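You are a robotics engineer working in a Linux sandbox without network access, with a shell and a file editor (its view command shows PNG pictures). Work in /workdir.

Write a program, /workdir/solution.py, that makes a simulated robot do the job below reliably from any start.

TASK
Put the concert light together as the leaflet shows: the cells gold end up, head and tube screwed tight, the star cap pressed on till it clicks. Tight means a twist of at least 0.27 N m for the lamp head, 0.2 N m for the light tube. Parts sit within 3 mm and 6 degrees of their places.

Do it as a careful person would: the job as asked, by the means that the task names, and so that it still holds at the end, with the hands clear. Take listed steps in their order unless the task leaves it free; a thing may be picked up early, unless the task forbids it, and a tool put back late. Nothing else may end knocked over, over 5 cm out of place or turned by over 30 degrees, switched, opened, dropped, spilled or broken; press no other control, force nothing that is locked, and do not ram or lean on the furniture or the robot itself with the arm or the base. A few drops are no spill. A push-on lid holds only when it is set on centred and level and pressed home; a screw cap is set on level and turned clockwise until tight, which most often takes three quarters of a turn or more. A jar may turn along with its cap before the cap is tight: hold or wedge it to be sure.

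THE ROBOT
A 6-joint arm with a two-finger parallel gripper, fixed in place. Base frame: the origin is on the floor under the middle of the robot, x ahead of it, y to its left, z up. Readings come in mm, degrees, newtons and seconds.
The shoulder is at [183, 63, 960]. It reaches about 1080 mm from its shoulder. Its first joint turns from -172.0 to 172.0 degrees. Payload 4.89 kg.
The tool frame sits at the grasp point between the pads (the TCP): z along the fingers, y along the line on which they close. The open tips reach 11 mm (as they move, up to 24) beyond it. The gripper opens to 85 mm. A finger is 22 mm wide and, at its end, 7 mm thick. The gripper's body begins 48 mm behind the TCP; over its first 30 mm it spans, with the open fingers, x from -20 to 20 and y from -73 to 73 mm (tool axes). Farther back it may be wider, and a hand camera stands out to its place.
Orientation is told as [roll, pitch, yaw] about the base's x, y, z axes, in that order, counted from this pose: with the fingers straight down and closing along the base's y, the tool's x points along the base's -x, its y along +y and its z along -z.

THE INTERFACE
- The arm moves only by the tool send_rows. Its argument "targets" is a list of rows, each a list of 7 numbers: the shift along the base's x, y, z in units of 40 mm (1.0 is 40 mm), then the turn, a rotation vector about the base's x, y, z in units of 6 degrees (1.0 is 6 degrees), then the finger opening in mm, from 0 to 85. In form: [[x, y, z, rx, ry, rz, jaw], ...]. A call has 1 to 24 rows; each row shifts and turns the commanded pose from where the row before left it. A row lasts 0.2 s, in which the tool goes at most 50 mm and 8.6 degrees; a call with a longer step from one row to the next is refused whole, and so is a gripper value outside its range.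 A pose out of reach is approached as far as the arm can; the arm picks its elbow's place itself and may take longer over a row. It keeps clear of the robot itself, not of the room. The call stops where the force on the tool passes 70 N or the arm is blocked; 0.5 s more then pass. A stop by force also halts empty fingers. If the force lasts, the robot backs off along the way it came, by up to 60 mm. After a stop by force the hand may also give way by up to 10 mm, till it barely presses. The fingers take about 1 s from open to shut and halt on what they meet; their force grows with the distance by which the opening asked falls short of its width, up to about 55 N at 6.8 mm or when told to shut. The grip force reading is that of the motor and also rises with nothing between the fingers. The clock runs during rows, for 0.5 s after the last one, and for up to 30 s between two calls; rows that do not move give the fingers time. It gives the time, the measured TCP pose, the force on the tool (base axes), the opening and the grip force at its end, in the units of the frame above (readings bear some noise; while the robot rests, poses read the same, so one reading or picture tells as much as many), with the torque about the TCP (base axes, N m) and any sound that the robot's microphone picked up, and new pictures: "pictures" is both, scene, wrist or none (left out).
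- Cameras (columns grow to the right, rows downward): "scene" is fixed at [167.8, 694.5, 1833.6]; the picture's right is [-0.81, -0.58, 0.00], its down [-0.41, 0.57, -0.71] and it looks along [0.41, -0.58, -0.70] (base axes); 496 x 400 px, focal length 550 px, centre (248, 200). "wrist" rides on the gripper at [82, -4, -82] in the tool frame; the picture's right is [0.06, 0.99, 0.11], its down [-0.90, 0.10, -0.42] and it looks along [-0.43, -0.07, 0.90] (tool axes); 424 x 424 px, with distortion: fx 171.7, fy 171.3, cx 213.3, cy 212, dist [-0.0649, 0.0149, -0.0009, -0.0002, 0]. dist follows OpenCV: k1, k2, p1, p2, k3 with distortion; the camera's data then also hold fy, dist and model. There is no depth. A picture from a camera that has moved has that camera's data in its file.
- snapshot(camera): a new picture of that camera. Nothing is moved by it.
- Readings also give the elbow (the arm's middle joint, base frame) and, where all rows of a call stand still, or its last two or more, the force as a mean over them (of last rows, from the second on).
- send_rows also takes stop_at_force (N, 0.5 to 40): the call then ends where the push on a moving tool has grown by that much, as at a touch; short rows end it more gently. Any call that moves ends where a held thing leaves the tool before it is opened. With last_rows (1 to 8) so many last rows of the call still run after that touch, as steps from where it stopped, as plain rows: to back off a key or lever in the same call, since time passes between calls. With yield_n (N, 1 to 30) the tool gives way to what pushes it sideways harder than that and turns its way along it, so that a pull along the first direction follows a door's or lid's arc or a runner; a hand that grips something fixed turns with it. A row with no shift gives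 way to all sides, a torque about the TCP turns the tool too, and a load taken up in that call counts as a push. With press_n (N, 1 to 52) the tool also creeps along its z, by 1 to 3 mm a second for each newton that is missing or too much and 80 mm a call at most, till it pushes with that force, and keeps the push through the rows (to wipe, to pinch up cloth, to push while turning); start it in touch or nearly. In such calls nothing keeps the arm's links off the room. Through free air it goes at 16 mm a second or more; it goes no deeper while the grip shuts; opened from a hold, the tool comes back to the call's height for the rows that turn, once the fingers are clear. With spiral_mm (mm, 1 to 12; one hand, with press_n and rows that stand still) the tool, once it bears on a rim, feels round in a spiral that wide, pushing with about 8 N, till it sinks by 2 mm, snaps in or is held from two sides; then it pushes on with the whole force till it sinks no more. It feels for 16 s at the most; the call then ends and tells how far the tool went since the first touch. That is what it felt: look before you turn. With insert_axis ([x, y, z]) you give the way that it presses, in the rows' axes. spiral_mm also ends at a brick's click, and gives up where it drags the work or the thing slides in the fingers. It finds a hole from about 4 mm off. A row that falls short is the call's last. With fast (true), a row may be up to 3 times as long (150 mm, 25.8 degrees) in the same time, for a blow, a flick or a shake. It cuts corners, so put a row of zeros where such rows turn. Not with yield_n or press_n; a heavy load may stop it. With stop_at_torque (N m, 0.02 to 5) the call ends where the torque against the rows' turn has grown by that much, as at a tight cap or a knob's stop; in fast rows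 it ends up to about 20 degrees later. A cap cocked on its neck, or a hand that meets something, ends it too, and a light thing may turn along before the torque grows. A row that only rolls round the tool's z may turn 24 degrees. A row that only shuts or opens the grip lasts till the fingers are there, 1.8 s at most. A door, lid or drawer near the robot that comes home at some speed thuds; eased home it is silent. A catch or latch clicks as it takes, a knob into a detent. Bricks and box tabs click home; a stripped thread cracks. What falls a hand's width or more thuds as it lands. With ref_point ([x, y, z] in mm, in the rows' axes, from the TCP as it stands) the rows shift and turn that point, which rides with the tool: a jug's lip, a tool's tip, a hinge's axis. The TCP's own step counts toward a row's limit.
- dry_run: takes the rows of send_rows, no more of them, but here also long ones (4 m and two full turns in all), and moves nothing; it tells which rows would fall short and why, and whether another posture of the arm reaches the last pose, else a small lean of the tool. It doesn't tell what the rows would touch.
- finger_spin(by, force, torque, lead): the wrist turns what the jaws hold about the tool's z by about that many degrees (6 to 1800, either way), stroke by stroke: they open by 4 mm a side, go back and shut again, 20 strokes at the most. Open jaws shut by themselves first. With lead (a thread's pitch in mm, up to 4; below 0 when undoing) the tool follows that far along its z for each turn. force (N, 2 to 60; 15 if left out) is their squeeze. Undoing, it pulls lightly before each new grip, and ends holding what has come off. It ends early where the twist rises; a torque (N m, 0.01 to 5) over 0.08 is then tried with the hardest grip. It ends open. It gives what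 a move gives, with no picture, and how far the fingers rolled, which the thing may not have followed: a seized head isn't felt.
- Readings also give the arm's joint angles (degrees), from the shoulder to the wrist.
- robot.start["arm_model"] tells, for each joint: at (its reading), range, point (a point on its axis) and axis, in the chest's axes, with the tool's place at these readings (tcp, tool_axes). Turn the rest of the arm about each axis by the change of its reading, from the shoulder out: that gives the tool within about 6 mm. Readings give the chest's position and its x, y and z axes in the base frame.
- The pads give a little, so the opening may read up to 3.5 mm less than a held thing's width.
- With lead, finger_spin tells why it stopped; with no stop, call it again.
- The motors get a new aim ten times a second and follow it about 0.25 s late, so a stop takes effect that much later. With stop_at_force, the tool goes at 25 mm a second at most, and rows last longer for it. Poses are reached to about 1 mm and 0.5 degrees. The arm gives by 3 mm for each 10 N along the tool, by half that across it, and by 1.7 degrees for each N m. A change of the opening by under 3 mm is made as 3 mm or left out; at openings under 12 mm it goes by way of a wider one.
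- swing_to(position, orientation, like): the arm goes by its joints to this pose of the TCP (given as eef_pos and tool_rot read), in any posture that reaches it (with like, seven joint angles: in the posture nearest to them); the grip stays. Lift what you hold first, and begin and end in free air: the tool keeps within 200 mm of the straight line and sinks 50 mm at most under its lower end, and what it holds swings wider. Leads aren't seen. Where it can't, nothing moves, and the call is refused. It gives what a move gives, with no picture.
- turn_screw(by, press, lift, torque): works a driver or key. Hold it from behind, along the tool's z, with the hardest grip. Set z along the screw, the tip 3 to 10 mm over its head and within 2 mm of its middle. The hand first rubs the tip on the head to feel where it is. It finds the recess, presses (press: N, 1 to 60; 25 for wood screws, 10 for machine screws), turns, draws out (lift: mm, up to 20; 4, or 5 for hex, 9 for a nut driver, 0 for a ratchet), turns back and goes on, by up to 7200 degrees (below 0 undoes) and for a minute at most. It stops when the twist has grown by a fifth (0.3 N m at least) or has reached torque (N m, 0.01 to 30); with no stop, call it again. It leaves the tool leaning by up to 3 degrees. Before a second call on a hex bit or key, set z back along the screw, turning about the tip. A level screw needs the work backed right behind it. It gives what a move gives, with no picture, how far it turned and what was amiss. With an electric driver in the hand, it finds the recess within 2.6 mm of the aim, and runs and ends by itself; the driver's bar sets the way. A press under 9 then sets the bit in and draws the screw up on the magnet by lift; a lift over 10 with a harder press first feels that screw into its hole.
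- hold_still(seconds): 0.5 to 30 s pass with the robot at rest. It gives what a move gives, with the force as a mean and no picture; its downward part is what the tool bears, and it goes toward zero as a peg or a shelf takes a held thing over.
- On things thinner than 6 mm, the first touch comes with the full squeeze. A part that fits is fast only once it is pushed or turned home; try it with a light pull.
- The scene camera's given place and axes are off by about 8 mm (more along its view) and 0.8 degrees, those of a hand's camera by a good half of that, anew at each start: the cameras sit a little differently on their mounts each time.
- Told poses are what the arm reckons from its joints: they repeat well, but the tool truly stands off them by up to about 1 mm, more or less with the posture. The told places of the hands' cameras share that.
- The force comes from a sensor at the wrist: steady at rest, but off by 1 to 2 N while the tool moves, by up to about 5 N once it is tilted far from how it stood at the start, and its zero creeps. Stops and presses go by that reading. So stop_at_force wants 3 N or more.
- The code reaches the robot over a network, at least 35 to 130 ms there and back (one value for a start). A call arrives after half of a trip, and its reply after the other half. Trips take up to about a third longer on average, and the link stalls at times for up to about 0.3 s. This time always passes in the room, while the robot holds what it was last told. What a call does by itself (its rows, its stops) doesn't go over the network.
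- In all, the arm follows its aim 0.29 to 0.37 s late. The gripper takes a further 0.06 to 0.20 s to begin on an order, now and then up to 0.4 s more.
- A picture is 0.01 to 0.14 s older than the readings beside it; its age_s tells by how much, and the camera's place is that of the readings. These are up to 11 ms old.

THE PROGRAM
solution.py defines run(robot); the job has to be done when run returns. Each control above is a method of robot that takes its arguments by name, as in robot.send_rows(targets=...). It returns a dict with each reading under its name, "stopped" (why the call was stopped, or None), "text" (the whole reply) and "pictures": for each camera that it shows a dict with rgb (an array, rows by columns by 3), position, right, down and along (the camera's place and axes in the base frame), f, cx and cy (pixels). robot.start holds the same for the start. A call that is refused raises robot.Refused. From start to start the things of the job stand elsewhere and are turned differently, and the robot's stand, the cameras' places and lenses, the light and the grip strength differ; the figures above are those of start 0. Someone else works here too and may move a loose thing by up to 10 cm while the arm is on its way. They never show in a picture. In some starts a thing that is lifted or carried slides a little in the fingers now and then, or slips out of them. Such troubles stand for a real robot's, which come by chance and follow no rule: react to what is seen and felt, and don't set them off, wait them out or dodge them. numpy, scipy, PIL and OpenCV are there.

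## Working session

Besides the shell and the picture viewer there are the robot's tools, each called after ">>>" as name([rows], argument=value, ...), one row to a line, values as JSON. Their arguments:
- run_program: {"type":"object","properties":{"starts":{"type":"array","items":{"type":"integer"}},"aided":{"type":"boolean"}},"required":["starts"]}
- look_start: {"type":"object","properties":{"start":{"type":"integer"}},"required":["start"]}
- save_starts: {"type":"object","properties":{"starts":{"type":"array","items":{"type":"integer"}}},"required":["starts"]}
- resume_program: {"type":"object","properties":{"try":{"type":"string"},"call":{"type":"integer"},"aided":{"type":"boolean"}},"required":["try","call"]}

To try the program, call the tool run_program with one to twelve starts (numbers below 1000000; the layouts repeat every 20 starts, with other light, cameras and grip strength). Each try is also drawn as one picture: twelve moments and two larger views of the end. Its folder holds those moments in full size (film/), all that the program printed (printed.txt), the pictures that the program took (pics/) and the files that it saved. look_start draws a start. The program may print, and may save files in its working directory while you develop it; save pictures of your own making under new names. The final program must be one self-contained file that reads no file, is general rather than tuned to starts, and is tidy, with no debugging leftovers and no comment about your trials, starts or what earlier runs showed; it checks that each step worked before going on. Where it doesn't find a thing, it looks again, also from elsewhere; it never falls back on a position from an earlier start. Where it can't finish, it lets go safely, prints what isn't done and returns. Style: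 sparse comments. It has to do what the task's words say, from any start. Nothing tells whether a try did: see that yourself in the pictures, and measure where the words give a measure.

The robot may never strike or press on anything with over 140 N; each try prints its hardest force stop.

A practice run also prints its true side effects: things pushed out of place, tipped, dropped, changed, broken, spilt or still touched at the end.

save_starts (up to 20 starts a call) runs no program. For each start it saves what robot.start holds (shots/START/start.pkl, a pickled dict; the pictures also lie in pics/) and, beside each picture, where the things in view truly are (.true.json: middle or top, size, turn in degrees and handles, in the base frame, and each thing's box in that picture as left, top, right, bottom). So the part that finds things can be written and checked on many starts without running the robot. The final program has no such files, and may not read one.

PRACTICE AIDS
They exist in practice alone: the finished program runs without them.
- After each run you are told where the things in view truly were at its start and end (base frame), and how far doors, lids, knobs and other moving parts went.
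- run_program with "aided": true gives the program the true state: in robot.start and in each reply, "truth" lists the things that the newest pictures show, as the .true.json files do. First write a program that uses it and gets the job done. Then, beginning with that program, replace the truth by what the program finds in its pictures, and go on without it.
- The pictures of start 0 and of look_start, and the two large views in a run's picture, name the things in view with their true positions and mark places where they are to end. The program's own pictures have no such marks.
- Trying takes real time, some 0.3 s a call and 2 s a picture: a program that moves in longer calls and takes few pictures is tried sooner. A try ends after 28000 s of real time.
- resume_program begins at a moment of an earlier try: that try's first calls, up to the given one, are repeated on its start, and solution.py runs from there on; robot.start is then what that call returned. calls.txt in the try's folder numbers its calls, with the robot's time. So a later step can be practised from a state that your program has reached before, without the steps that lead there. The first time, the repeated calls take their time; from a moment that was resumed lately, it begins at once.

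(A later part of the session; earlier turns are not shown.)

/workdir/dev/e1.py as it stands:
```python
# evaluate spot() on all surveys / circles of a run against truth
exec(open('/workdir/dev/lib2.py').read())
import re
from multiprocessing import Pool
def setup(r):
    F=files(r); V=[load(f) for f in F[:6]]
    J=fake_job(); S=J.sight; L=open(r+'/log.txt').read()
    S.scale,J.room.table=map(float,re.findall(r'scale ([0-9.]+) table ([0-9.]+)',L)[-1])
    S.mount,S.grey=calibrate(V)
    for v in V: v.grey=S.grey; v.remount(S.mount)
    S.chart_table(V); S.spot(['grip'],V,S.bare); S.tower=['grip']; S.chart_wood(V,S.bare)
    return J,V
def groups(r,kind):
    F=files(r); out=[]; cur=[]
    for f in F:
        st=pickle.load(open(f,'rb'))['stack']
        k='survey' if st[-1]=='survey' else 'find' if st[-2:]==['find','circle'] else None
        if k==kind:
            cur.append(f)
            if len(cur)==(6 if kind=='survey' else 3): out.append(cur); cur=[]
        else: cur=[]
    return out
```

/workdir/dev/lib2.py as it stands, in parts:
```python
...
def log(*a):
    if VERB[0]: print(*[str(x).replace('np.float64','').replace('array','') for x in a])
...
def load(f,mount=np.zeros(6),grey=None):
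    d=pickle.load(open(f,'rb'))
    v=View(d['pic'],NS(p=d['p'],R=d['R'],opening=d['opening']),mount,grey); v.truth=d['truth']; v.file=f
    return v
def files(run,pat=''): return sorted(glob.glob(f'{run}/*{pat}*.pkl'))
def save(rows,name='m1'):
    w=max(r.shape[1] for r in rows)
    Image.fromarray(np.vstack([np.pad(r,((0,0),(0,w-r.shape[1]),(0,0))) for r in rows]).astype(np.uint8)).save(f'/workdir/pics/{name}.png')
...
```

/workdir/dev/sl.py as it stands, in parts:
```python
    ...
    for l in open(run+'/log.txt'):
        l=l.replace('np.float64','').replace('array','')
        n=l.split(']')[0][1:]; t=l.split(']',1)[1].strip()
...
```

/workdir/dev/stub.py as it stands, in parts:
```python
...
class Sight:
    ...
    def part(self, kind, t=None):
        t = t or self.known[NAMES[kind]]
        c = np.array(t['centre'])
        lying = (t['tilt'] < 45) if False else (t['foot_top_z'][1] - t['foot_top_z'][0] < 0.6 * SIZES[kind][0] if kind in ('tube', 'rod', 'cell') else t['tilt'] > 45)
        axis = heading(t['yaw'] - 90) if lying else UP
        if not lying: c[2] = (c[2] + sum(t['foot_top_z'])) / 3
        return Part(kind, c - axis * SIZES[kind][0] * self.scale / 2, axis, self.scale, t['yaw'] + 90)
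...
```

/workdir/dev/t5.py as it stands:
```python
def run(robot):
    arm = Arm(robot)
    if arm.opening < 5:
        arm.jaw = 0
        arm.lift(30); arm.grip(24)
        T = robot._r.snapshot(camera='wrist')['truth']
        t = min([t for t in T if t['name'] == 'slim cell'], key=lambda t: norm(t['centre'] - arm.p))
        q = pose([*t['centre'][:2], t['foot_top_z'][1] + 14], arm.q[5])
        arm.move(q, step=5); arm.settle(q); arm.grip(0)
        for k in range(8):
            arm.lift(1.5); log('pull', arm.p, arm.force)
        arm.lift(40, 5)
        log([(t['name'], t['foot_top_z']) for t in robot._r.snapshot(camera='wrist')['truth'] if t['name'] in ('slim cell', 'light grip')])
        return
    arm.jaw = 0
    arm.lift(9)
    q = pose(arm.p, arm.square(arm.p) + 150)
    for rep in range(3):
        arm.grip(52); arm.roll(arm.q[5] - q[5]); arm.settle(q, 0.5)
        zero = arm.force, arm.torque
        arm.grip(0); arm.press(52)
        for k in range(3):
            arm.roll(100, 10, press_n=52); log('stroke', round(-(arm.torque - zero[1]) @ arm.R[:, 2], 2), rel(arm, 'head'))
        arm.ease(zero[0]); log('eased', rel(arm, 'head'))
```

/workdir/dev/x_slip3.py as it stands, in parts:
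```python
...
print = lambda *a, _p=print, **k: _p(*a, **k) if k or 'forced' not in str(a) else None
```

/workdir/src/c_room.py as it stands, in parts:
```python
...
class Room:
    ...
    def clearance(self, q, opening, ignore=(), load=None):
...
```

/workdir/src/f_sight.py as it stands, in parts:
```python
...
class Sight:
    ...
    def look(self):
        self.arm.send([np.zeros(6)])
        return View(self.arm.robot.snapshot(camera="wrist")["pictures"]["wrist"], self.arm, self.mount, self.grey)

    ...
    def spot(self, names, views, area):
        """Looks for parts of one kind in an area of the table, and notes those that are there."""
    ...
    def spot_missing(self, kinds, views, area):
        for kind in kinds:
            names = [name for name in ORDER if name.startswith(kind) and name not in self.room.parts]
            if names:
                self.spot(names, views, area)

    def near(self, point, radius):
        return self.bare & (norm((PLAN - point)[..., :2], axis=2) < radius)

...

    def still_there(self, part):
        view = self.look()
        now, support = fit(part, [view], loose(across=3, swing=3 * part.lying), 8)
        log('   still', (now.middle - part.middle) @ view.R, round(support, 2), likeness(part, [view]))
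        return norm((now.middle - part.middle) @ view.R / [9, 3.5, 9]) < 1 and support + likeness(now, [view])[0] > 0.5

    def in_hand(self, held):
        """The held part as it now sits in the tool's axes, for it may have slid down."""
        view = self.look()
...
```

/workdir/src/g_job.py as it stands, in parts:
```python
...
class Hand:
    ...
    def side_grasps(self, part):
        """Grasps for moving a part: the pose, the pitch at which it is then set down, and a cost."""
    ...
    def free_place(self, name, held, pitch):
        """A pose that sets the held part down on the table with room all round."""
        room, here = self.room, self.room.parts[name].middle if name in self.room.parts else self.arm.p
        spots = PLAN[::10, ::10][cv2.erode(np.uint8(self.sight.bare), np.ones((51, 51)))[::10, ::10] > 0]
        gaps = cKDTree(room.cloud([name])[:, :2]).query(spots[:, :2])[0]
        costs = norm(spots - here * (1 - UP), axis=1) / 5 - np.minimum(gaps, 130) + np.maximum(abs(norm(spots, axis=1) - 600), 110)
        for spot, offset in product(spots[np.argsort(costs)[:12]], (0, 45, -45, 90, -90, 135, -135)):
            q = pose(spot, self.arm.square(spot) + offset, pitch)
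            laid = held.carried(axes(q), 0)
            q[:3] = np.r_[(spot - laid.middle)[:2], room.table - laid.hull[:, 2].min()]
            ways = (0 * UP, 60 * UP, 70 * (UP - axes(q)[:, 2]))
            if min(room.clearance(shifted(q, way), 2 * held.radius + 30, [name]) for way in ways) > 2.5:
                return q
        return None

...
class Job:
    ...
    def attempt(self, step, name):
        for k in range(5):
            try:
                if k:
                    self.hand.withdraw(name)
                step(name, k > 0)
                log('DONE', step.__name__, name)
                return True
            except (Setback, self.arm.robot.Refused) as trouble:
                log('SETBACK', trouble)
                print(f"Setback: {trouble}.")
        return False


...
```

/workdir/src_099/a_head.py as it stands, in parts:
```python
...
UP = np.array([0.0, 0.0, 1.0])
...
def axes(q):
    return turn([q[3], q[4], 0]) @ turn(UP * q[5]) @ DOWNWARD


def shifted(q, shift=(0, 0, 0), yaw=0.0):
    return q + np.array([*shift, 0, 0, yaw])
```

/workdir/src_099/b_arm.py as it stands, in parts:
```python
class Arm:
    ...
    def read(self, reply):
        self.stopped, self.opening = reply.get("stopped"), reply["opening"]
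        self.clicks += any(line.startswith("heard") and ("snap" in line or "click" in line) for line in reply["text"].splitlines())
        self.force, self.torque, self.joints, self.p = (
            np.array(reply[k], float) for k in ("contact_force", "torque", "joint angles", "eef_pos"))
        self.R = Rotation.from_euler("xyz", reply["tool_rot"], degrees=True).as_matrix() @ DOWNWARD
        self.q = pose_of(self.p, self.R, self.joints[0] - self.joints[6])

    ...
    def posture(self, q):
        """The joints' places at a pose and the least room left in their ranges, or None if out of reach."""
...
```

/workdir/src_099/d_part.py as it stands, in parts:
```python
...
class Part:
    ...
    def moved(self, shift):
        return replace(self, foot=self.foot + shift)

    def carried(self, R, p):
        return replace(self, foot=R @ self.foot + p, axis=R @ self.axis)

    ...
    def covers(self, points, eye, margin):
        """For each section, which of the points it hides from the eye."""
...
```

>>> run_program(starts=[240,243,244,247,248,249,250,252,253,254,257,259], aided=true)

```text
start 240: the program ran to its end; ended at 1258 s after 864 calls; force stops 0; side effects: none; picture: runs/104_start240/film.png
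truly, at the start (base frame, mm): slim cell middle [778.0, 282.0, 763.0], turned 41.0 degrees; slim cell middle [772.0, 243.0, 763.0], turned 15.0 degrees; slim cell middle [766.0, 203.0, 763.0], turned 86.0 degrees; glitter rod middle [760.0, 161.0, 788.0], turned -38.0 degrees; lamp head middle [698.0, -162.0, 758.0], turned -120.0 degrees; light tube middle [848.0, -53.0, 753.0], turned 163.0 degrees; star cap middle [976.0, -250.0, 745.0], turned 147.0 degrees; light grip middle [707.0, -39.0, 786.0], turned -78.0 degrees; cell holder middle [769.0, 223.0, 747.0], turned -99.0 degrees
truly, at the end (base frame, mm): glitter rod middle [707.0, -39.0, 900.0], turned 12.0 degrees; lamp head middle [707.0, -39.0, 841.0], turned 170.0 degrees; light tube middle [707.0, -39.0, 907.0], turned -32.0 degrees; star cap middle [707.0, -39.0, 965.0], turned 151.0 degrees; light grip middle [707.0, -39.0, 786.0], turned 72.0 degrees; leaflet middle [1013.0, 34.0, 862.0], turned -77.0 degrees; cell holder middle [769.0, 223.0, 747.0], turned -99.0 degrees
The concert light is put together.

start 243: the program ran to its end; ended at 1228 s after 832 calls; force stops 0; side effects: none; picture: runs/104_start243/film.png
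truly, at the start (base frame, mm): slim cell middle [753.0, -74.0, 759.0], turned -80.0 degrees; slim cell middle [733.0, -112.0, 759.0], turned -154.0 degrees; slim cell middle [713.0, -150.0, 759.0], turned -42.0 degrees; glitter rod middle [692.0, -190.0, 786.0], turned 101.0 degrees; lamp head middle [626.0, -430.0, 755.0], turned 163.0 degrees; light tube middle [781.0, -363.0, 749.0], turned 81.0 degrees; star cap middle [602.0, -538.0, 741.0], turned -85.0 degrees; light grip middle [660.0, -290.0, 784.0], turned -111.0 degrees; cell holder middle [723.0, -131.0, 743.0], turned -118.0 degrees
truly, at the end (base frame, mm): glitter rod middle [661.0, -290.0, 907.0], turned -141.0 degrees; lamp head middle [661.0, -291.0, 843.0], turned 119.0 degrees; light tube middle [661.0, -291.0, 914.0], turned -58.0 degrees; star cap middle [661.0, -291.0, 976.0], turned -67.0 degrees; light grip middle [661.0, -291.0, 784.0], turned 58.0 degrees; cell holder middle [723.0, -131.0, 743.0], turned -118.0 degrees; leaflet middle [977.0, -380.0, 860.0], turned -95.0 degrees
The concert light is put together.

start 244: the program ran to its end; ended at 1167 s after 750 calls; force stops 0; side effects: none; picture: runs/104_start244/film.png
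truly, at the start (base frame, mm): slim cell middle [601.0, 156.0, 768.0], turned -63.0 degrees; slim cell middle [593.0, 116.0, 768.0], turned 158.0 degrees; slim cell middle [584.0, 76.0, 768.0], turned -148.0 degrees; glitter rod middle [575.0, 33.0, 794.0], turned -150.0 degrees; lamp head middle [499.0, -201.0, 764.0], turned -130.0 degrees; light tube middle [372.0, -464.0, 758.0], turned 155.0 degrees; star cap middle [420.0, -197.0, 750.0], turned -168.0 degrees; light grip middle [578.0, -163.0, 791.0], turned -100.0 degrees; cell holder middle [588.0, 96.0, 752.0], turned -102.0 degrees; leaflet middle [887.0, -157.0, 879.0], turned -109.0 degrees
truly, at the end (base frame, mm): slim cell middle [689.0, -59.0, 746.0], turned -108.0 degrees; slim cell middle [593.0, 116.0, 768.0], turned 158.0 degrees; slim cell middle [584.0, 76.0, 768.0], turned -148.0 degrees; glitter rod middle [575.0, 33.0, 794.0], turned -150.0 degrees; lamp head middle [499.0, -201.0, 764.0], turned -130.0 degrees; light tube middle [420.0, -571.0, 797.0], turned -169.0 degrees; star cap middle [420.0, -197.0, 750.0], turned -168.0 degrees; leaflet middle [887.0, -157.0, 879.0], turned -109.0 degrees; light grip middle [578.0, -163.0, 791.0], turned -100.0 degrees; cell holder middle [588.0, 96.0, 752.0], turned -102.0 degrees
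Setback: the cell 1 could not be lifted (stopped in row 5: the held thing left the tool; the commanded pose is now the measured one).
Setback: there is no room to grasp the cell 1.
Setback: there is no room to grasp the cell 1.
Setback: there is no room to grasp the cell 1.
Not done: cell 1, cell 2, cell 3, head, rod, tube, cap

start 247: the program ran to its end; ended at 1342 s after 942 calls; force stops 0; side effects: none; picture: runs/104_start247/film.png
truly, at the start (base frame, mm): slim cell middle [384.0, -135.0, 772.0], turned -57.0 degrees; slim cell middle [386.0, -175.0, 772.0], turned -143.0 degrees; slim cell middle [388.0, -214.0, 772.0], turned -84.0 degrees; glitter rod middle [390.0, -256.0, 797.0], turned 81.0 degrees; lamp head middle [409.0, -594.0, 768.0], turned 16.0 degrees; light tube middle [539.0, -328.0, 763.0], turned 179.0 degrees; star cap middle [288.0, -584.0, 755.0], turned -83.0 degrees; light grip middle [450.0, -352.0, 795.0], turned -104.0 degrees; cell holder middle [387.0, -195.0, 757.0], turned -87.0 degrees
truly, at the end (base frame, mm): glitter rod middle [450.0, -352.0, 908.0], turned -108.0 degrees; lamp head middle [450.0, -352.0, 849.0], turned -103.0 degrees; light tube middle [450.0, -351.0, 914.0], turned -112.0 degrees; star cap middle [450.0, -351.0, 971.0], turned -59.0 degrees; light grip middle [450.0, -352.0, 795.0], turned 79.0 degrees; leaflet middle [670.0, -450.0, 888.0], turned -105.0 degrees; cell holder middle [387.0, -195.0, 757.0], turned -87.0 degrees
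The concert light is put together.

start 248: the program ran to its end; ended at 1552 s after 1002 calls; force stops 0; side effects: none; picture: runs/104_start248/film.png
truly, at the start (base frame, mm): slim cell middle [515.0, 37.0, 765.0], turned -77.0 degrees; slim cell middle [546.0, 12.0, 765.0], turned 159.0 degrees; slim cell middle [576.0, -13.0, 765.0], turned -50.0 degrees; glitter rod middle [608.0, -39.0, 790.0], turned -71.0 degrees; lamp head middle [720.0, -170.0, 761.0], turned -162.0 degrees; light tube middle [690.0, -388.0, 755.0], turned -82.0 degrees; star cap middle [521.0, -202.0, 748.0], turned -28.0 degrees; cell holder middle [561.0, -1.0, 750.0], turned -39.0 degrees; light grip middle [614.0, -212.0, 788.0], turned -86.0 degrees
truly, at the end (base frame, mm): glitter rod middle [614.0, -212.0, 900.0], turned -17.0 degrees; lamp head middle [614.0, -212.0, 842.0], turned -84.0 degrees; light tube middle [614.0, -212.0, 907.0], turned -177.0 degrees; star cap middle [614.0, -212.0, 964.0], turned -18.0 degrees; light grip middle [614.0, -212.0, 788.0], turned 95.0 degrees; leaflet middle [911.0, -146.0, 865.0], turned -105.0 degrees; cell holder middle [561.0, -1.0, 750.0], turned -39.0 degrees
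Setback: the cap has moved.
The concert light is put together.

start 249: the program ran to its end; ended at 1338 s after 871 calls; force stops 0; side effects: none; picture: runs/104_start249/film.png
truly, at the start (base frame, mm): slim cell middle [523.0, 274.0, 763.0], turned -119.0 degrees; slim cell middle [530.0, 237.0, 763.0], turned 85.0 degrees; slim cell middle [538.0, 199.0, 763.0], turned -157.0 degrees; glitter rod middle [546.0, 159.0, 787.0], turned -107.0 degrees; lamp head middle [590.0, -209.0, 759.0], turned 108.0 degrees; light tube middle [540.0, -100.0, 754.0], turned 180.0 degrees; star cap middle [666.0, -322.0, 746.0], turned 165.0 degrees; light grip middle [618.0, -15.0, 785.0], turned -86.0 degrees; cell holder middle [534.0, 218.0, 748.0], turned -79.0 degrees; leaflet middle [767.0, 140.0, 870.0], turned -85.0 degrees
truly, at the end (base frame, mm): glitter rod middle [618.0, -15.0, 896.0], turned 104.0 degrees; lamp head middle [618.0, -15.0, 838.0], turned -155.0 degrees; light tube middle [618.0, -15.0, 902.0], turned -115.0 degrees; star cap middle [618.0, -15.0, 957.0], turned -171.0 degrees; light grip middle [618.0, -15.0, 785.0], turned 25.0 degrees; leaflet middle [767.0, 140.0, 870.0], turned -85.0 degrees; cell holder middle [534.0, 218.0, 748.0], turned -79.0 degrees
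The concert light is put together.

start 250: the program ran to its end; ended at 1488 s after 1042 calls; force stops 0; side effects: none; picture: runs/104_start250/film.png
truly, at the start (base frame, mm): slim cell middle [431.0, 162.0, 763.0], turned -169.0 degrees; slim cell middle [421.0, 125.0, 763.0], turned 164.0 degrees; slim cell middle [411.0, 89.0, 763.0], turned 150.0 degrees; glitter rod middle [401.0, 51.0, 787.0], turned 142.0 degrees; lamp head middle [532.0, 46.0, 759.0], turned -101.0 degrees; light tube middle [523.0, -292.0, 753.0], turned -180.0 degrees; star cap middle [443.0, -101.0, 746.0], turned 43.0 degrees; light grip middle [549.0, -57.0, 784.0], turned -86.0 degrees; leaflet middle [725.0, 3.0, 879.0], turned -93.0 degrees; cell holder middle [416.0, 107.0, 748.0], turned -105.0 degrees
truly, at the end (base frame, mm): glitter rod middle [549.0, -57.0, 892.0], turned 113.0 degrees; lamp head middle [549.0, -57.0, 836.0], turned -123.0 degrees; light tube middle [549.0, -57.0, 898.0], turned -175.0 degrees; star cap middle [549.0, -57.0, 952.0], turned 55.0 degrees; light grip middle [549.0, -57.0, 784.0], turned 22.0 degrees; leaflet middle [725.0, 3.0, 879.0], turned -93.0 degrees; cell holder middle [416.0, 107.0, 748.0], turned -105.0 degrees
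Setback: the arm was stopped on its way (stopped in row 19: the held thing left the tool; the commanded pose is now the measured one).
Setback: the arm was stopped on its way (stopped in row 12: the held thing left the tool; the commanded pose is now the measured one).
Setback: the arm was stopped on its way (stopped in row 16: the held thing left the tool; the commanded pose is now the measured one).
Setback: the cell 3 has moved.
The concert light is put together.

start 252: the program ran to its end; ended at 1675 s after 1221 calls; force stops 0; side effects: wr rod on the floor; picture: runs/104_start252/film.png
truly, at the start (base frame, mm): slim cell middle [456.0, -14.0, 773.0], turned 72.0 degrees; slim cell middle [460.0, -54.0, 773.0], turned 126.0 degrees; slim cell middle [464.0, -93.0, 773.0], turned 56.0 degrees; glitter rod middle [469.0, -135.0, 798.0], turned -21.0 degrees; lamp head middle [561.0, -347.0, 769.0], turned -147.0 degrees; light tube middle [604.0, -430.0, 763.0], turned -157.0 degrees; star cap middle [488.0, -516.0, 756.0], turned 3.0 degrees; cell holder middle [462.0, -74.0, 758.0], turned -84.0 degrees; leaflet middle [757.0, -179.0, 871.0], turned -89.0 degrees; light grip middle [591.0, -209.0, 796.0], turned -90.0 degrees
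truly, at the end (base frame, mm): lamp head middle [591.0, -208.0, 851.0], turned -45.0 degrees; light tube middle [572.0, -450.0, 801.0], turned 23.0 degrees; star cap middle [488.0, -516.0, 756.0], turned 3.0 degrees; cell holder middle [462.0, -74.0, 758.0], turned -84.0 degrees; light grip middle [591.0, -208.0, 796.0], turned 3.0 degrees; leaflet middle [757.0, -179.0, 871.0], turned -89.0 degrees
Setback: the rod was not found.
Setback: the rod was not found.
Setback: the rod was not found.
Setback: the rod was not found.
Not done: rod, tube, cap

start 253: the program ran to its end; ended at 1158 s after 792 calls; force stops 0; side effects: none; picture: runs/104_start253/film.png
truly, at the start (base frame, mm): slim cell middle [511.0, 141.0, 774.0], turned 126.0 degrees; slim cell middle [519.0, 105.0, 774.0], turned 94.0 degrees; slim cell middle [528.0, 69.0, 774.0], turned 14.0 degrees; glitter rod middle [537.0, 31.0, 797.0], turned 8.0 degrees; lamp head middle [525.0, -164.0, 770.0], turned -89.0 degrees; light tube middle [608.0, -282.0, 764.0], turned -111.0 degrees; star cap middle [646.0, -410.0, 757.0], turned 145.0 degrees; cell holder middle [524.0, 87.0, 759.0], turned -77.0 degrees
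truly, at the end (base frame, mm): glitter rod middle [603.0, -121.0, 901.0], turned 81.0 degrees; lamp head middle [603.0, -121.0, 846.0], turned 129.0 degrees; light tube middle [603.0, -121.0, 908.0], turned -50.0 degrees; star cap middle [603.0, -121.0, 961.0], turned 157.0 degrees; light grip middle [603.0, -121.0, 795.0], turned 58.0 degrees; leaflet middle [792.0, 48.0, 892.0], turned -87.0 degrees; cell holder middle [524.0, 87.0, 759.0], turned -77.0 degrees
The concert light is put together.

start 254: the program ran to its end; ended at 957 s after 663 calls; force stops 0; side effects: none; picture: runs/104_start254/film.png
truly, at the start (base frame, mm): slim cell middle [594.0, 123.0, 763.0], turned -158.0 degrees; slim cell middle [584.0, 84.0, 763.0], turned 25.0 degrees; slim cell middle [575.0, 44.0, 763.0], turned -166.0 degrees; glitter rod middle [565.0, 3.0, 789.0], turned -123.0 degrees; lamp head middle [634.0, -183.0, 759.0], turned -23.0 degrees; light tube middle [527.0, -177.0, 753.0], turned -66.0 degrees; star cap middle [674.0, -302.0, 746.0], turned -13.0 degrees; light grip middle [630.0, -48.0, 787.0], turned -87.0 degrees
truly, at the end (base frame, mm): glitter rod middle [630.0, -48.0, 903.0], turned -170.0 degrees; lamp head middle [630.0, -48.0, 842.0], turned 56.0 degrees; light tube middle [630.0, -48.0, 909.0], turned -138.0 degrees; star cap middle [630.0, -48.0, 967.0], turned 6.0 degrees; light grip middle [630.0, -48.0, 787.0], turned 161.0 degrees; leaflet middle [788.0, 77.0, 869.0], turned -84.0 degrees; cell holder middle [580.0, 64.0, 748.0], turned -103.0 degrees
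The concert light is put together.

start 257: the program ran to its end; ended at 1556 s after 954 calls; force stops 0; side effects: none; picture: runs/104_start257/film.png
truly, at the start (base frame, mm): slim cell middle [533.0, 240.0, 774.0], turned -49.0 degrees; slim cell middle [529.0, 199.0, 774.0], turned -3.0 degrees; slim cell middle [524.0, 158.0, 774.0], turned -45.0 degrees; glitter rod middle [519.0, 115.0, 800.0], turned 95.0 degrees; lamp head middle [766.0, 42.0, 770.0], turned 162.0 degrees; light tube middle [587.0, -165.0, 764.0], turned 63.0 degrees; star cap middle [809.0, -178.0, 756.0], turned 78.0 degrees; cell holder middle [526.0, 179.0, 758.0], turned -96.0 degrees; light grip middle [664.0, 11.0, 797.0], turned -80.0 degrees
truly, at the end (base frame, mm): slim cell middle [533.0, 240.0, 774.0], turned -49.0 degrees; slim cell middle [688.0, 180.0, 752.0], turned 94.0 degrees; slim cell middle [672.0, 13.0, 834.0], turned -125.0 degrees; glitter rod middle [519.0, 115.0, 800.0], turned 95.0 degrees; lamp head middle [766.0, 42.0, 770.0], turned 162.0 degrees; light tube middle [600.0, -210.0, 803.0], turned 163.0 degrees; star cap middle [809.0, -178.0, 756.0], turned 78.0 degrees; light grip middle [664.0, 11.0, 797.0], turned -81.0 degrees; cell holder middle [526.0, 179.0, 758.0], turned -96.0 degrees; leaflet middle [924.0, 81.0, 879.0], turned -88.0 degrees
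Setback: the cell 1 has moved.
Setback: the cell 1 has moved.
Setback: there is no room to grasp the cell 2.
Setback: there is no room to grasp the cell 2.
Setback: there is no room to grasp the cell 2.
Setback: there is no room to grasp the cell 2.
Not done: cell 2, cell 3, head, rod, tube, cap

start 259: the program ran to its end; ended at 985 s after 664 calls; force stops 0; side effects: none; picture: runs/104_start259/film.png
truly, at the start (base frame, mm): slim cell middle [539.0, 61.0, 774.0], turned -44.0 degrees; slim cell middle [540.0, 23.0, 774.0], turned -106.0 degrees; slim cell middle [541.0, -16.0, 774.0], turned 79.0 degrees; glitter rod middle [541.0, -57.0, 799.0], turned 57.0 degrees; lamp head middle [655.0, -300.0, 770.0], turned 172.0 degrees; light tube middle [699.0, -185.0, 765.0], turned -7.0 degrees; star cap middle [496.0, -334.0, 758.0], turned 37.0 degrees; light grip middle [620.0, -174.0, 796.0], turned -92.0 degrees; cell holder middle [540.0, 3.0, 760.0], turned -89.0 degrees
truly, at the end (base frame, mm): glitter rod middle [619.0, -175.0, 908.0], turned 155.0 degrees; lamp head middle [619.0, -174.0, 850.0], turned 27.0 degrees; light tube middle [619.0, -174.0, 914.0], turned -78.0 degrees; star cap middle [619.0, -174.0, 970.0], turned 58.0 degrees; light grip middle [619.0, -174.0, 796.0], turned 51.0 degrees; cell holder middle [540.0, 3.0, 760.0], turned -89.0 degrees; leaflet middle [888.0, -30.0, 886.0], turned -105.0 degrees
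The concert light is put together.
```

```bash
cd /workdir; grep -c SLIP runs/104*/log.txt | cut -d: -f2 | tr '\n' ' '; for r in 244 257; do echo "== $r"; sed 's/np.float64//g; s/array//g' runs/104_start$r/log.txt | awk '/SLIP/{f=1} f' | grep -v "inspect\|sunk\|touch\|pressed" | cut -c1-200 | head -42; done
```

```text
4 2 2 3 4 4 2 3 2 1 3 1 == 244
[109] SLIP tube [ 429.2 -549.3  831.1]
[109] SETBACK the arm was stopped on its way (forced)
[141]    spot ['tube'] [((1.31), ([ 423.3, -576.1,  758.6]), ([-0.47,  0.88,  0.  ])), ((1.08), ([ 423.3, -576.1,  758.6]), ([ 0.47, -0.88,  0.  ]))]
[152]    spot ['tube'] [((1.37), ([ 423.1, -576.2,  758.6]), ([-0.47,  0.88,  0.  ])), ((1.12), ([ 423.2, -576.3,  758.6]), ([ 0.47, -0.88,  0.  ]))]
[152] found tube err [ 0.1 -0.2  0.6] tilt 90
[152] rearrange tube [ 411.81 -550.44  770.57  -43.58  -14.3  -237.83] 54.74382978723402 -45 [ 415.67 -558.61  825.12  -42.06  -15.99  -69.19]
[158]    still [-0.73 -0.31 -0.81] 0.51 [0.72]
[162]    still [-0.4  -0.44 -0.51] 0.51 [0.69]
[163]    gripped tube 34.0 of 34.7 [51.01  0.03 67.77] [-0.71  0.   -0.71]
[169]    set down -0.5219034925413553 [-0.5  0.1  1.6] stopped in row 12: the force on the tool changed by as much as was asked; the commanded pose now lies on the row's line, as far along as the tool
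[180]    spot ['tube'] [((1.08), ([ 420.6, -571.1,  797. ]), ([0., 0., 1.])), ((0.32), ([ 431.1, -602.7,  758.6]), ([-0.3 ,  0.95,  0.  ]))]
[180] found tube err [ 0.6 -0.1  0. ] tilt 0
[189] DONE prepare tube
[199]    spot ['cell 1'] [((1.26), ([601.4, 156.2, 767.6]), ([0., 0., 1.])), ((0.46), ([602.2, 152.1, 769.2]), ([ 0.38, -0.93,  0.  ]))]
[199] found cell 1 err [ 0.4  0.2 -0.4] tilt 0
[203]    still [ 0.12 -0.04  0.  ] 0.5 [0.67]
[207]    still [ 0.53 -0.26  0.  ] 0.58 [0.62]
[208]    gripped cell 1 10.9 of 10.4 [-0.24  0.22 51.16] [ 0. -0. -1.]
[212] SLIP cell 1 [ 585.4 -164.2  911.8]
[212] SETBACK the arm was stopped on its way (forced)
[232]    spot ['cell 1'] [((0.55), ([ 599.9, -174.1,  767.6]), ([0., 0., 1.]))]
[232]    spot ['cell 1'] [((1.37), ([637.4, -64. , 746.4]), ([-0.7 ,  0.72,  0.  ])), ((0.91), ([637.3, -63.9, 746.4]), ([ 0.69, -0.72,  0.  ]))]
[247]    spot ['cell 1'] [((1.4), ([637.4, -63.6, 746.4]), ([-0.69,  0.72,  0.  ])), ((0.93), ([637.2, -63.5, 746.4]), ([ 0.7 , -0.72,  0.  ]))]
[247] found cell 1 err [ 0.4 -0.6  0.4] tilt 90
[247] rearrange cell 1 [633.16 -59.25 767.59 -10.79 -10.42 133.99] 30.443829787234037 15 [695.76 -61.83 767.52   4.55  14.29 -17.67]
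[253]    still [0.53 0.12 0.14] 0.52 [0.87]
[256]    still [ 0.56 -0.01  0.15] 0.5 [0.89]
[257]    gripped cell 1 10.9 of 10.4 [22.07 -0.34 28.1 ] [-0.97 -0.   -0.26]
[258] SETBACK the cell 1 could not be lifted (stopped in row 5: the held thing left the tool; the commanded pose is now the measured one)
[283]    spot ['cell 1'] [((1.42), ([636.2, -63.4, 746.4]), ([-0.66,  0.75,  0.  ])), ((0.93), ([636.1, -63.4, 746.4]), ([ 0.66, -0.75,  0.  ]))]
[283] found cell 1 err [ 0.2 -0.4  0.4] tilt 90
[283] rearrange cell 1 [640.16 -67.94 767.59  11.31   9.85 -48.96] 20.443829787234037 15 [695.76 -61.83 767.52   4.55  14.29 -17.67]
[288]    still [-0.01  0.1  -0.  ] 0.53 [0.92]
[292]    still [ 0.22 -0.05  0.06] 0.54 [0.91]
[293]    gripped cell 1 10.6 of 10.4 [-21.37   0.07  16.16] [0.97 0.   0.26]
[299]    set down 0.18438568064516403 [-0.1  0.3  0.1] stopped in row 11: the force on the tool changed by as much as was asked; the commanded pose now lies on the row's line, as far along as the tool
[316]    spot ['cell 1'] [((1.4), ([690.4, -60.2, 746.4]), ([-0.95,  0.31,  0.  ])), ((0.93), ([690.3, -60.2, 746.4]), ([ 0.95, -0.31,  0.  ]))]
[316] found cell 1 err [ 0.4 -0.2  0.4] tilt 90
[316] rearrange cell 1 [696.12 -62.1  767.59   4.61  14.27 -17.9 ] 30.443829787234037 15 [695.76 -61.83 767.52   4.55  14.29 -17.67]
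[321]    still [ 0.2  -0.36  0.06] 0.49 [0.91]
[325]    still [0.18 0.19 0.05] 0.56 [0.91]
[326]    gripped cell 1 10.6 of 10.4 [-20.76  -0.3   16.44] [ 0.97 -0.    0.26]
== 257
[59] SLIP tube [ 608.5 -177.6  855.6]
[59] SETBACK the arm was stopped on its way (forced)
[88]    spot ['tube'] [((1.07), ([ 588.1, -204.1,  765.6]), ([ 0.96, -0.29,  0.  ])), ((0.94), ([ 587.8, -204. ,  765.6]), ([-0.96,  0.29,  0.  ]))]
[99]    spot ['tube'] [((1.36), ([ 594. , -205.8,  765.6]), ([ 0.96, -0.29,  0.  ])), ((1.18), ([ 594. , -205.8,  765.6]), ([-0.96,  0.29,  0.  ]))]
[99] found tube err [ 0.  -0.8  1.6] tilt 90
[99] rearrange tube [ 620.82 -214.01  774.97   13.14   43.04  -16.98] 54.4936170212766 -45 [ 592.32 -204.71  831.84  -25.54  -37.05  -34.58]
[104]    still [0.15 0.32 0.15] 0.3 [0.65]
[107]    still [0.01 0.36 0.01] 0.4 [0.64]
[108]    gripped tube 34.4 of 34.5 [52.61 -0.11 66.12] [-0.71  0.   -0.71]
[114]    set down 0.057200969112614075 [ 1.3 -0.4  0.8] stopped in row 11: the force on the tool changed by as much as was asked; the commanded pose now lies on the row's line, as far along as the too
[125]    spot ['tube'] [((1.02), ([ 600.5, -211. ,  803.8]), ([0., 0., 1.])), ((0.41), ([ 593.9, -202. ,  803.8]), ([0., 0., 1.]))]
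[125] found tube err [ 0.5 -1.   0.8] tilt 0
[134] DONE prepare tube
[143]    spot ['cell 1'] [((1.32), ([524.8, 157.7, 774.6]), ([0., 0., 1.]))]
[143] found cell 1 err [ 0.8 -0.3  0.6] tilt 0
[148]    still [ 6.06  4.87 -0.03] 0.24 [-0.02]
[148] SETBACK the cell 1 has moved
[169]    spot ['cell 1'] [((1.28), ([525. , 157.7, 774.6]), ([0., 0., 1.]))]
[169] found cell 1 err [ 1.  -0.3  0.6] tilt 0
[174]    still [ 0.71  0.09 -0.  ] 0.46 [0.71]
[177]    still [ 1.06 -0.15 -0.  ] 0.48 [0.67]
[178]    gripped cell 1 10.4 of 10.4 [ 0.01 -0.25 51.39] [ 0. -0. -1.]
[182] SLIP cell 1 [540.1 143.  896.4]
[182] SETBACK the arm was stopped on its way (forced)
[202]    spot ['cell 1'] [((1.37), ([534. , 148.8, 793.1]), ([0., 0., 1.])), ((0.95), ([533.9, 148.8, 774.6]), ([0., 0., 1.]))]
[202] found cell 1 err [ 1.  -0.2  0.1] tilt 0
[207]    still [ 0.37  0.18 -0.  ] 0.23 [0.21]
[207] SETBACK the cell 1 has moved
[227]    spot ['cell 1'] [((1.36), ([534. , 148.8, 793.1]), ([0., 0., 1.])), ((0.88), ([534.2, 148.7, 774.6]), ([0., 0., 1.]))]
[227] found cell 1 err [ 1.  -0.2  0.1] tilt 0
[232]    still [-0.46  0.08 -0.  ] 0.43 [0.37]
[236]    still [-0.03  0.35  0.  ] 0.36 [0.22]
[237]    gripped cell 1 10.4 of 10.4 [ 0.29 -0.32 50.71] [-0.    0.01 -1.  ]
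[243]    in hand cell [ 0.02  0.12 -0.71] 1.0 err [ 0.8 -0.   0.9] tilt 0
[246]    in hand cell [ 0.02  0.06 -0.13] 1.0 err [ 0.7 -0.7  1.1] tilt 1
[258]    placed cell 1 
[273] DONE mount cell 1
[282]    spot ['cell 2'] [((1.28), ([529.4, 198.9, 774.6]), ([0., 0., 1.])), ((0.41), ([533.5, 192.7, 776.2]), ([ 0.58, -0.81,  0.  ]))]
[282] found cell 2 err [ 0.4 -0.1  0.6] tilt 0
[285]    still [0.29 0.32 0.  ] 0.54 [0.64]
[291]    still [0.31 0.52 0.  ] 0.55 [0.61]
[292]    gripped cell 2 10.8 of 10.4 [ 0.11 -0.02 50.69] [-0.  0. -1.]
```

```bash
cd /workdir && sed 's/np.float64//g; s/array//g' runs/104_start257/log.txt | grep "rearrange cell\|found cell 2" | cut -c1-170 | head -6; for r in 248 250; do sed 's/np.float64//g; s/array//g' runs/104_start$r/log.txt | grep -B4 "has moved" | cut -c1-200; done; cat > dev/e11.py <<'EOF'
exec(open('dev/e1.py').read())
for run, hi in (('104_start244',316),('104_start257',600)):
    r = 'runs/' + run
    J, V = setup(r); S, H, room, arm = J.sight, J.hand, J.room, J.arm
    g = [g for g in groups(r, 'find') if pickle.load(open(g[-1], 'rb'))['call'] <= hi][-1]
    W = [load(f,S.mount,S.grey) for f in g]
    S.spot_missing(("head", "cap", "rod"), V, S.bare)
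    S.spot(['cell 1'], W, S.near(W[0].p, 40)); name='cell 1'; part=room.parts[name]
    print(run, part.middle, part.axis)
    for q,pitch,cost in H.side_grasps(part):
        if cost<30 and abs(cost-round(cost,1))<1e-6 and cost in (0,1,8.3):
            po=arm.posture(q)
            print('  ',q.round(),pitch,cost,[round(room.clearance(shifted(q,UP*z),30,[name]),1) for z in (0,30,60)], po and round(po[1]))
            print('      place', H.free_place(name, part.moved(-q[:3]).carried(axes(q).T, 0), pitch))
EOF
OMP_NUM_THREADS=1 python dev/e11.py 2>&1 | cut -c1-300
```

```text
[282] found cell 2 err [ 0.4 -0.1  0.6] tilt 0
[326] found cell 2 err [ 0.1 -0.9  1.6] tilt 90
[326] rearrange cell 2 [ 575.53  -52.79  774.8    12.07   -8.91 -126.43] 30.3686170212766 15 [696.03 180.44 774.72  -1.1   14.96   4.2 ]
[359] found cell 2 err [ 1.4 -0.2  1.6] tilt 90
[359] rearrange cell 2 [696.42 180.3  774.8   -1.24  14.95   4.75] 30.3686170212766 15 [696.03 180.44 774.72  -1.1   14.96   4.2 ]
[389] found cell 2 err [1.4 0.2 1.6] tilt 90
[907] DONE mount tube
[916]    spot ['cap'] [((1.41), ([ 520.8, -201.5,  748.3]), ([0., 0., 1.])), ((0.83), ([ 520.1, -200.9,  756.2]), ([ 0.75, -0.66,  0.  ]))]
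[916] found cap err [-0.2  0.5  0.3] tilt 0
[920]    still [ 0.39  0.73 -0.  ] 0.07 [0.]
[920] SETBACK the cap has moved
[418] DONE mount cell 2
[427]    spot ['cell 3'] [((1.24), ([411.3,  89.1, 762.3]), ([0., 0., 1.]))]
[427] found cell 3 err [ 0.3  0.1 -0.7] tilt 0
[430]    still [3.14 0.22 0.01] 0.23 [0.04]
[430] SETBACK the cell 3 has moved
104_start244 [690.35 -60.25 746.42] [-0.95  0.31  0.  ]
   [666. -52. 766. -14. -43. 162.] -45 0.0 [-1.0, -1.0, -1.0] -5
      place [ 696.09  -40.88  788.73  -42.88   13.65 -107.66]
   [669. -53. 768. -11. -33. 162.] -55 1.0 [-1.0, -1.0, -1.0] -5
      place None
   [664. -52. 765. -17. -52. 162.] -35 1.0 [-1.0, -1.0, -1.0] -5
      place [672.68 -54.48 791.34 -10.62 -33.35 -17.66]
   [668. -53. 767. -12. -36. -18.] 52 8.3 [np.float64(0.0), np.float64(15.3), np.float64(17.0)] 38
      place [696.35 -40.04 786.59 -49.55  15.78  72.34]
104_start257 [690.47 179.92 753.59] [-1.   -0.07  0.  ]
   [665. 178. 774.   3. -45. 184.] -45 0.0 [-1.0, -1.0, -1.0] -5
      place [676.85 164.8  795.72  34.04 -29.44  49.15]
   [668. 178. 775.   2. -35. 184.] -55 1.0 [-1.0, -1.0, -1.0] -5
      place None
   [663. 178. 772.   4. -55. 184.] -35 1.0 [-1.0, -1.0, -1.0] -5
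      place [671.83 178.68 798.33   2.53 -34.91   4.15]
   [667. 178. 775.   3. -38.   4.] 52 8.3 [np.float64(0.0), np.float64(17.7), np.float64(17.7)] 42
      place [705.87 166.28 793.58  34.01  39.33 -40.85]
```

```bash
cd /workdir && python - <<'EOF'
def sub(p, a, b, n=1):
    s = open(p).read(); assert s.count(a) == n, (p, a); open(p, 'w').write(s.replace(a, b))
sub('src/g_job.py', '''        """A pose that sets the held part down on the table with room all round."""
''', '''        """A pose that sets the held part down with room all round, and not so that it points at the robot."""
''')
sub('src/g_job.py', '''            if min(room.clearance(shifted(q, way), 2 * held.radius + 30, [name]) for way in ways) > 2.5:
''', '''            gap = min(room.clearance(shifted(q, way), 2 * held.radius + 30, [name]) for way in ways)
            if gap > 2.5 and (offset or not laid.lying):
''')
sub('src/g_job.py', '''        for k in range(5):
            try:''', '''        for k in range(8):
            try:''')
sub('src/f_sight.py', '''    def still_there(self, part):
        view = self.look()
''', '''    def still_there(self, part):
        """A last look before the fingers shut. A part that is hidden behind another passes."""
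        view = self.look()
        others = [other for other in self.room.parts.values() if other is not part]
        if any(other.covers(np.array([part.middle, part.top]), view.eye, 1).any() for other in others):
            log('   hidden')
            return True
''')
EOF
cat > dev/e12.py <<'EOF'
exec(open('dev/e1.py').read())
ims=[]
for run,c in (('104_start248',920),('104_start250',430),('104_start257',148),('104_start257',207)):
    f=[f for f in files('runs/'+run) if pickle.load(open(f,'rb'))['call']==c][0]
    ims.append((255*(load(f).rgb[60:360,62:362]/255)**.7).astype(np.uint8))
save([np.hstack(ims)])
EOF
python dev/e12.py; ./build.sh dev dev/x_slip3.py
```

```text
 1322  8220 66825 solution.py
```

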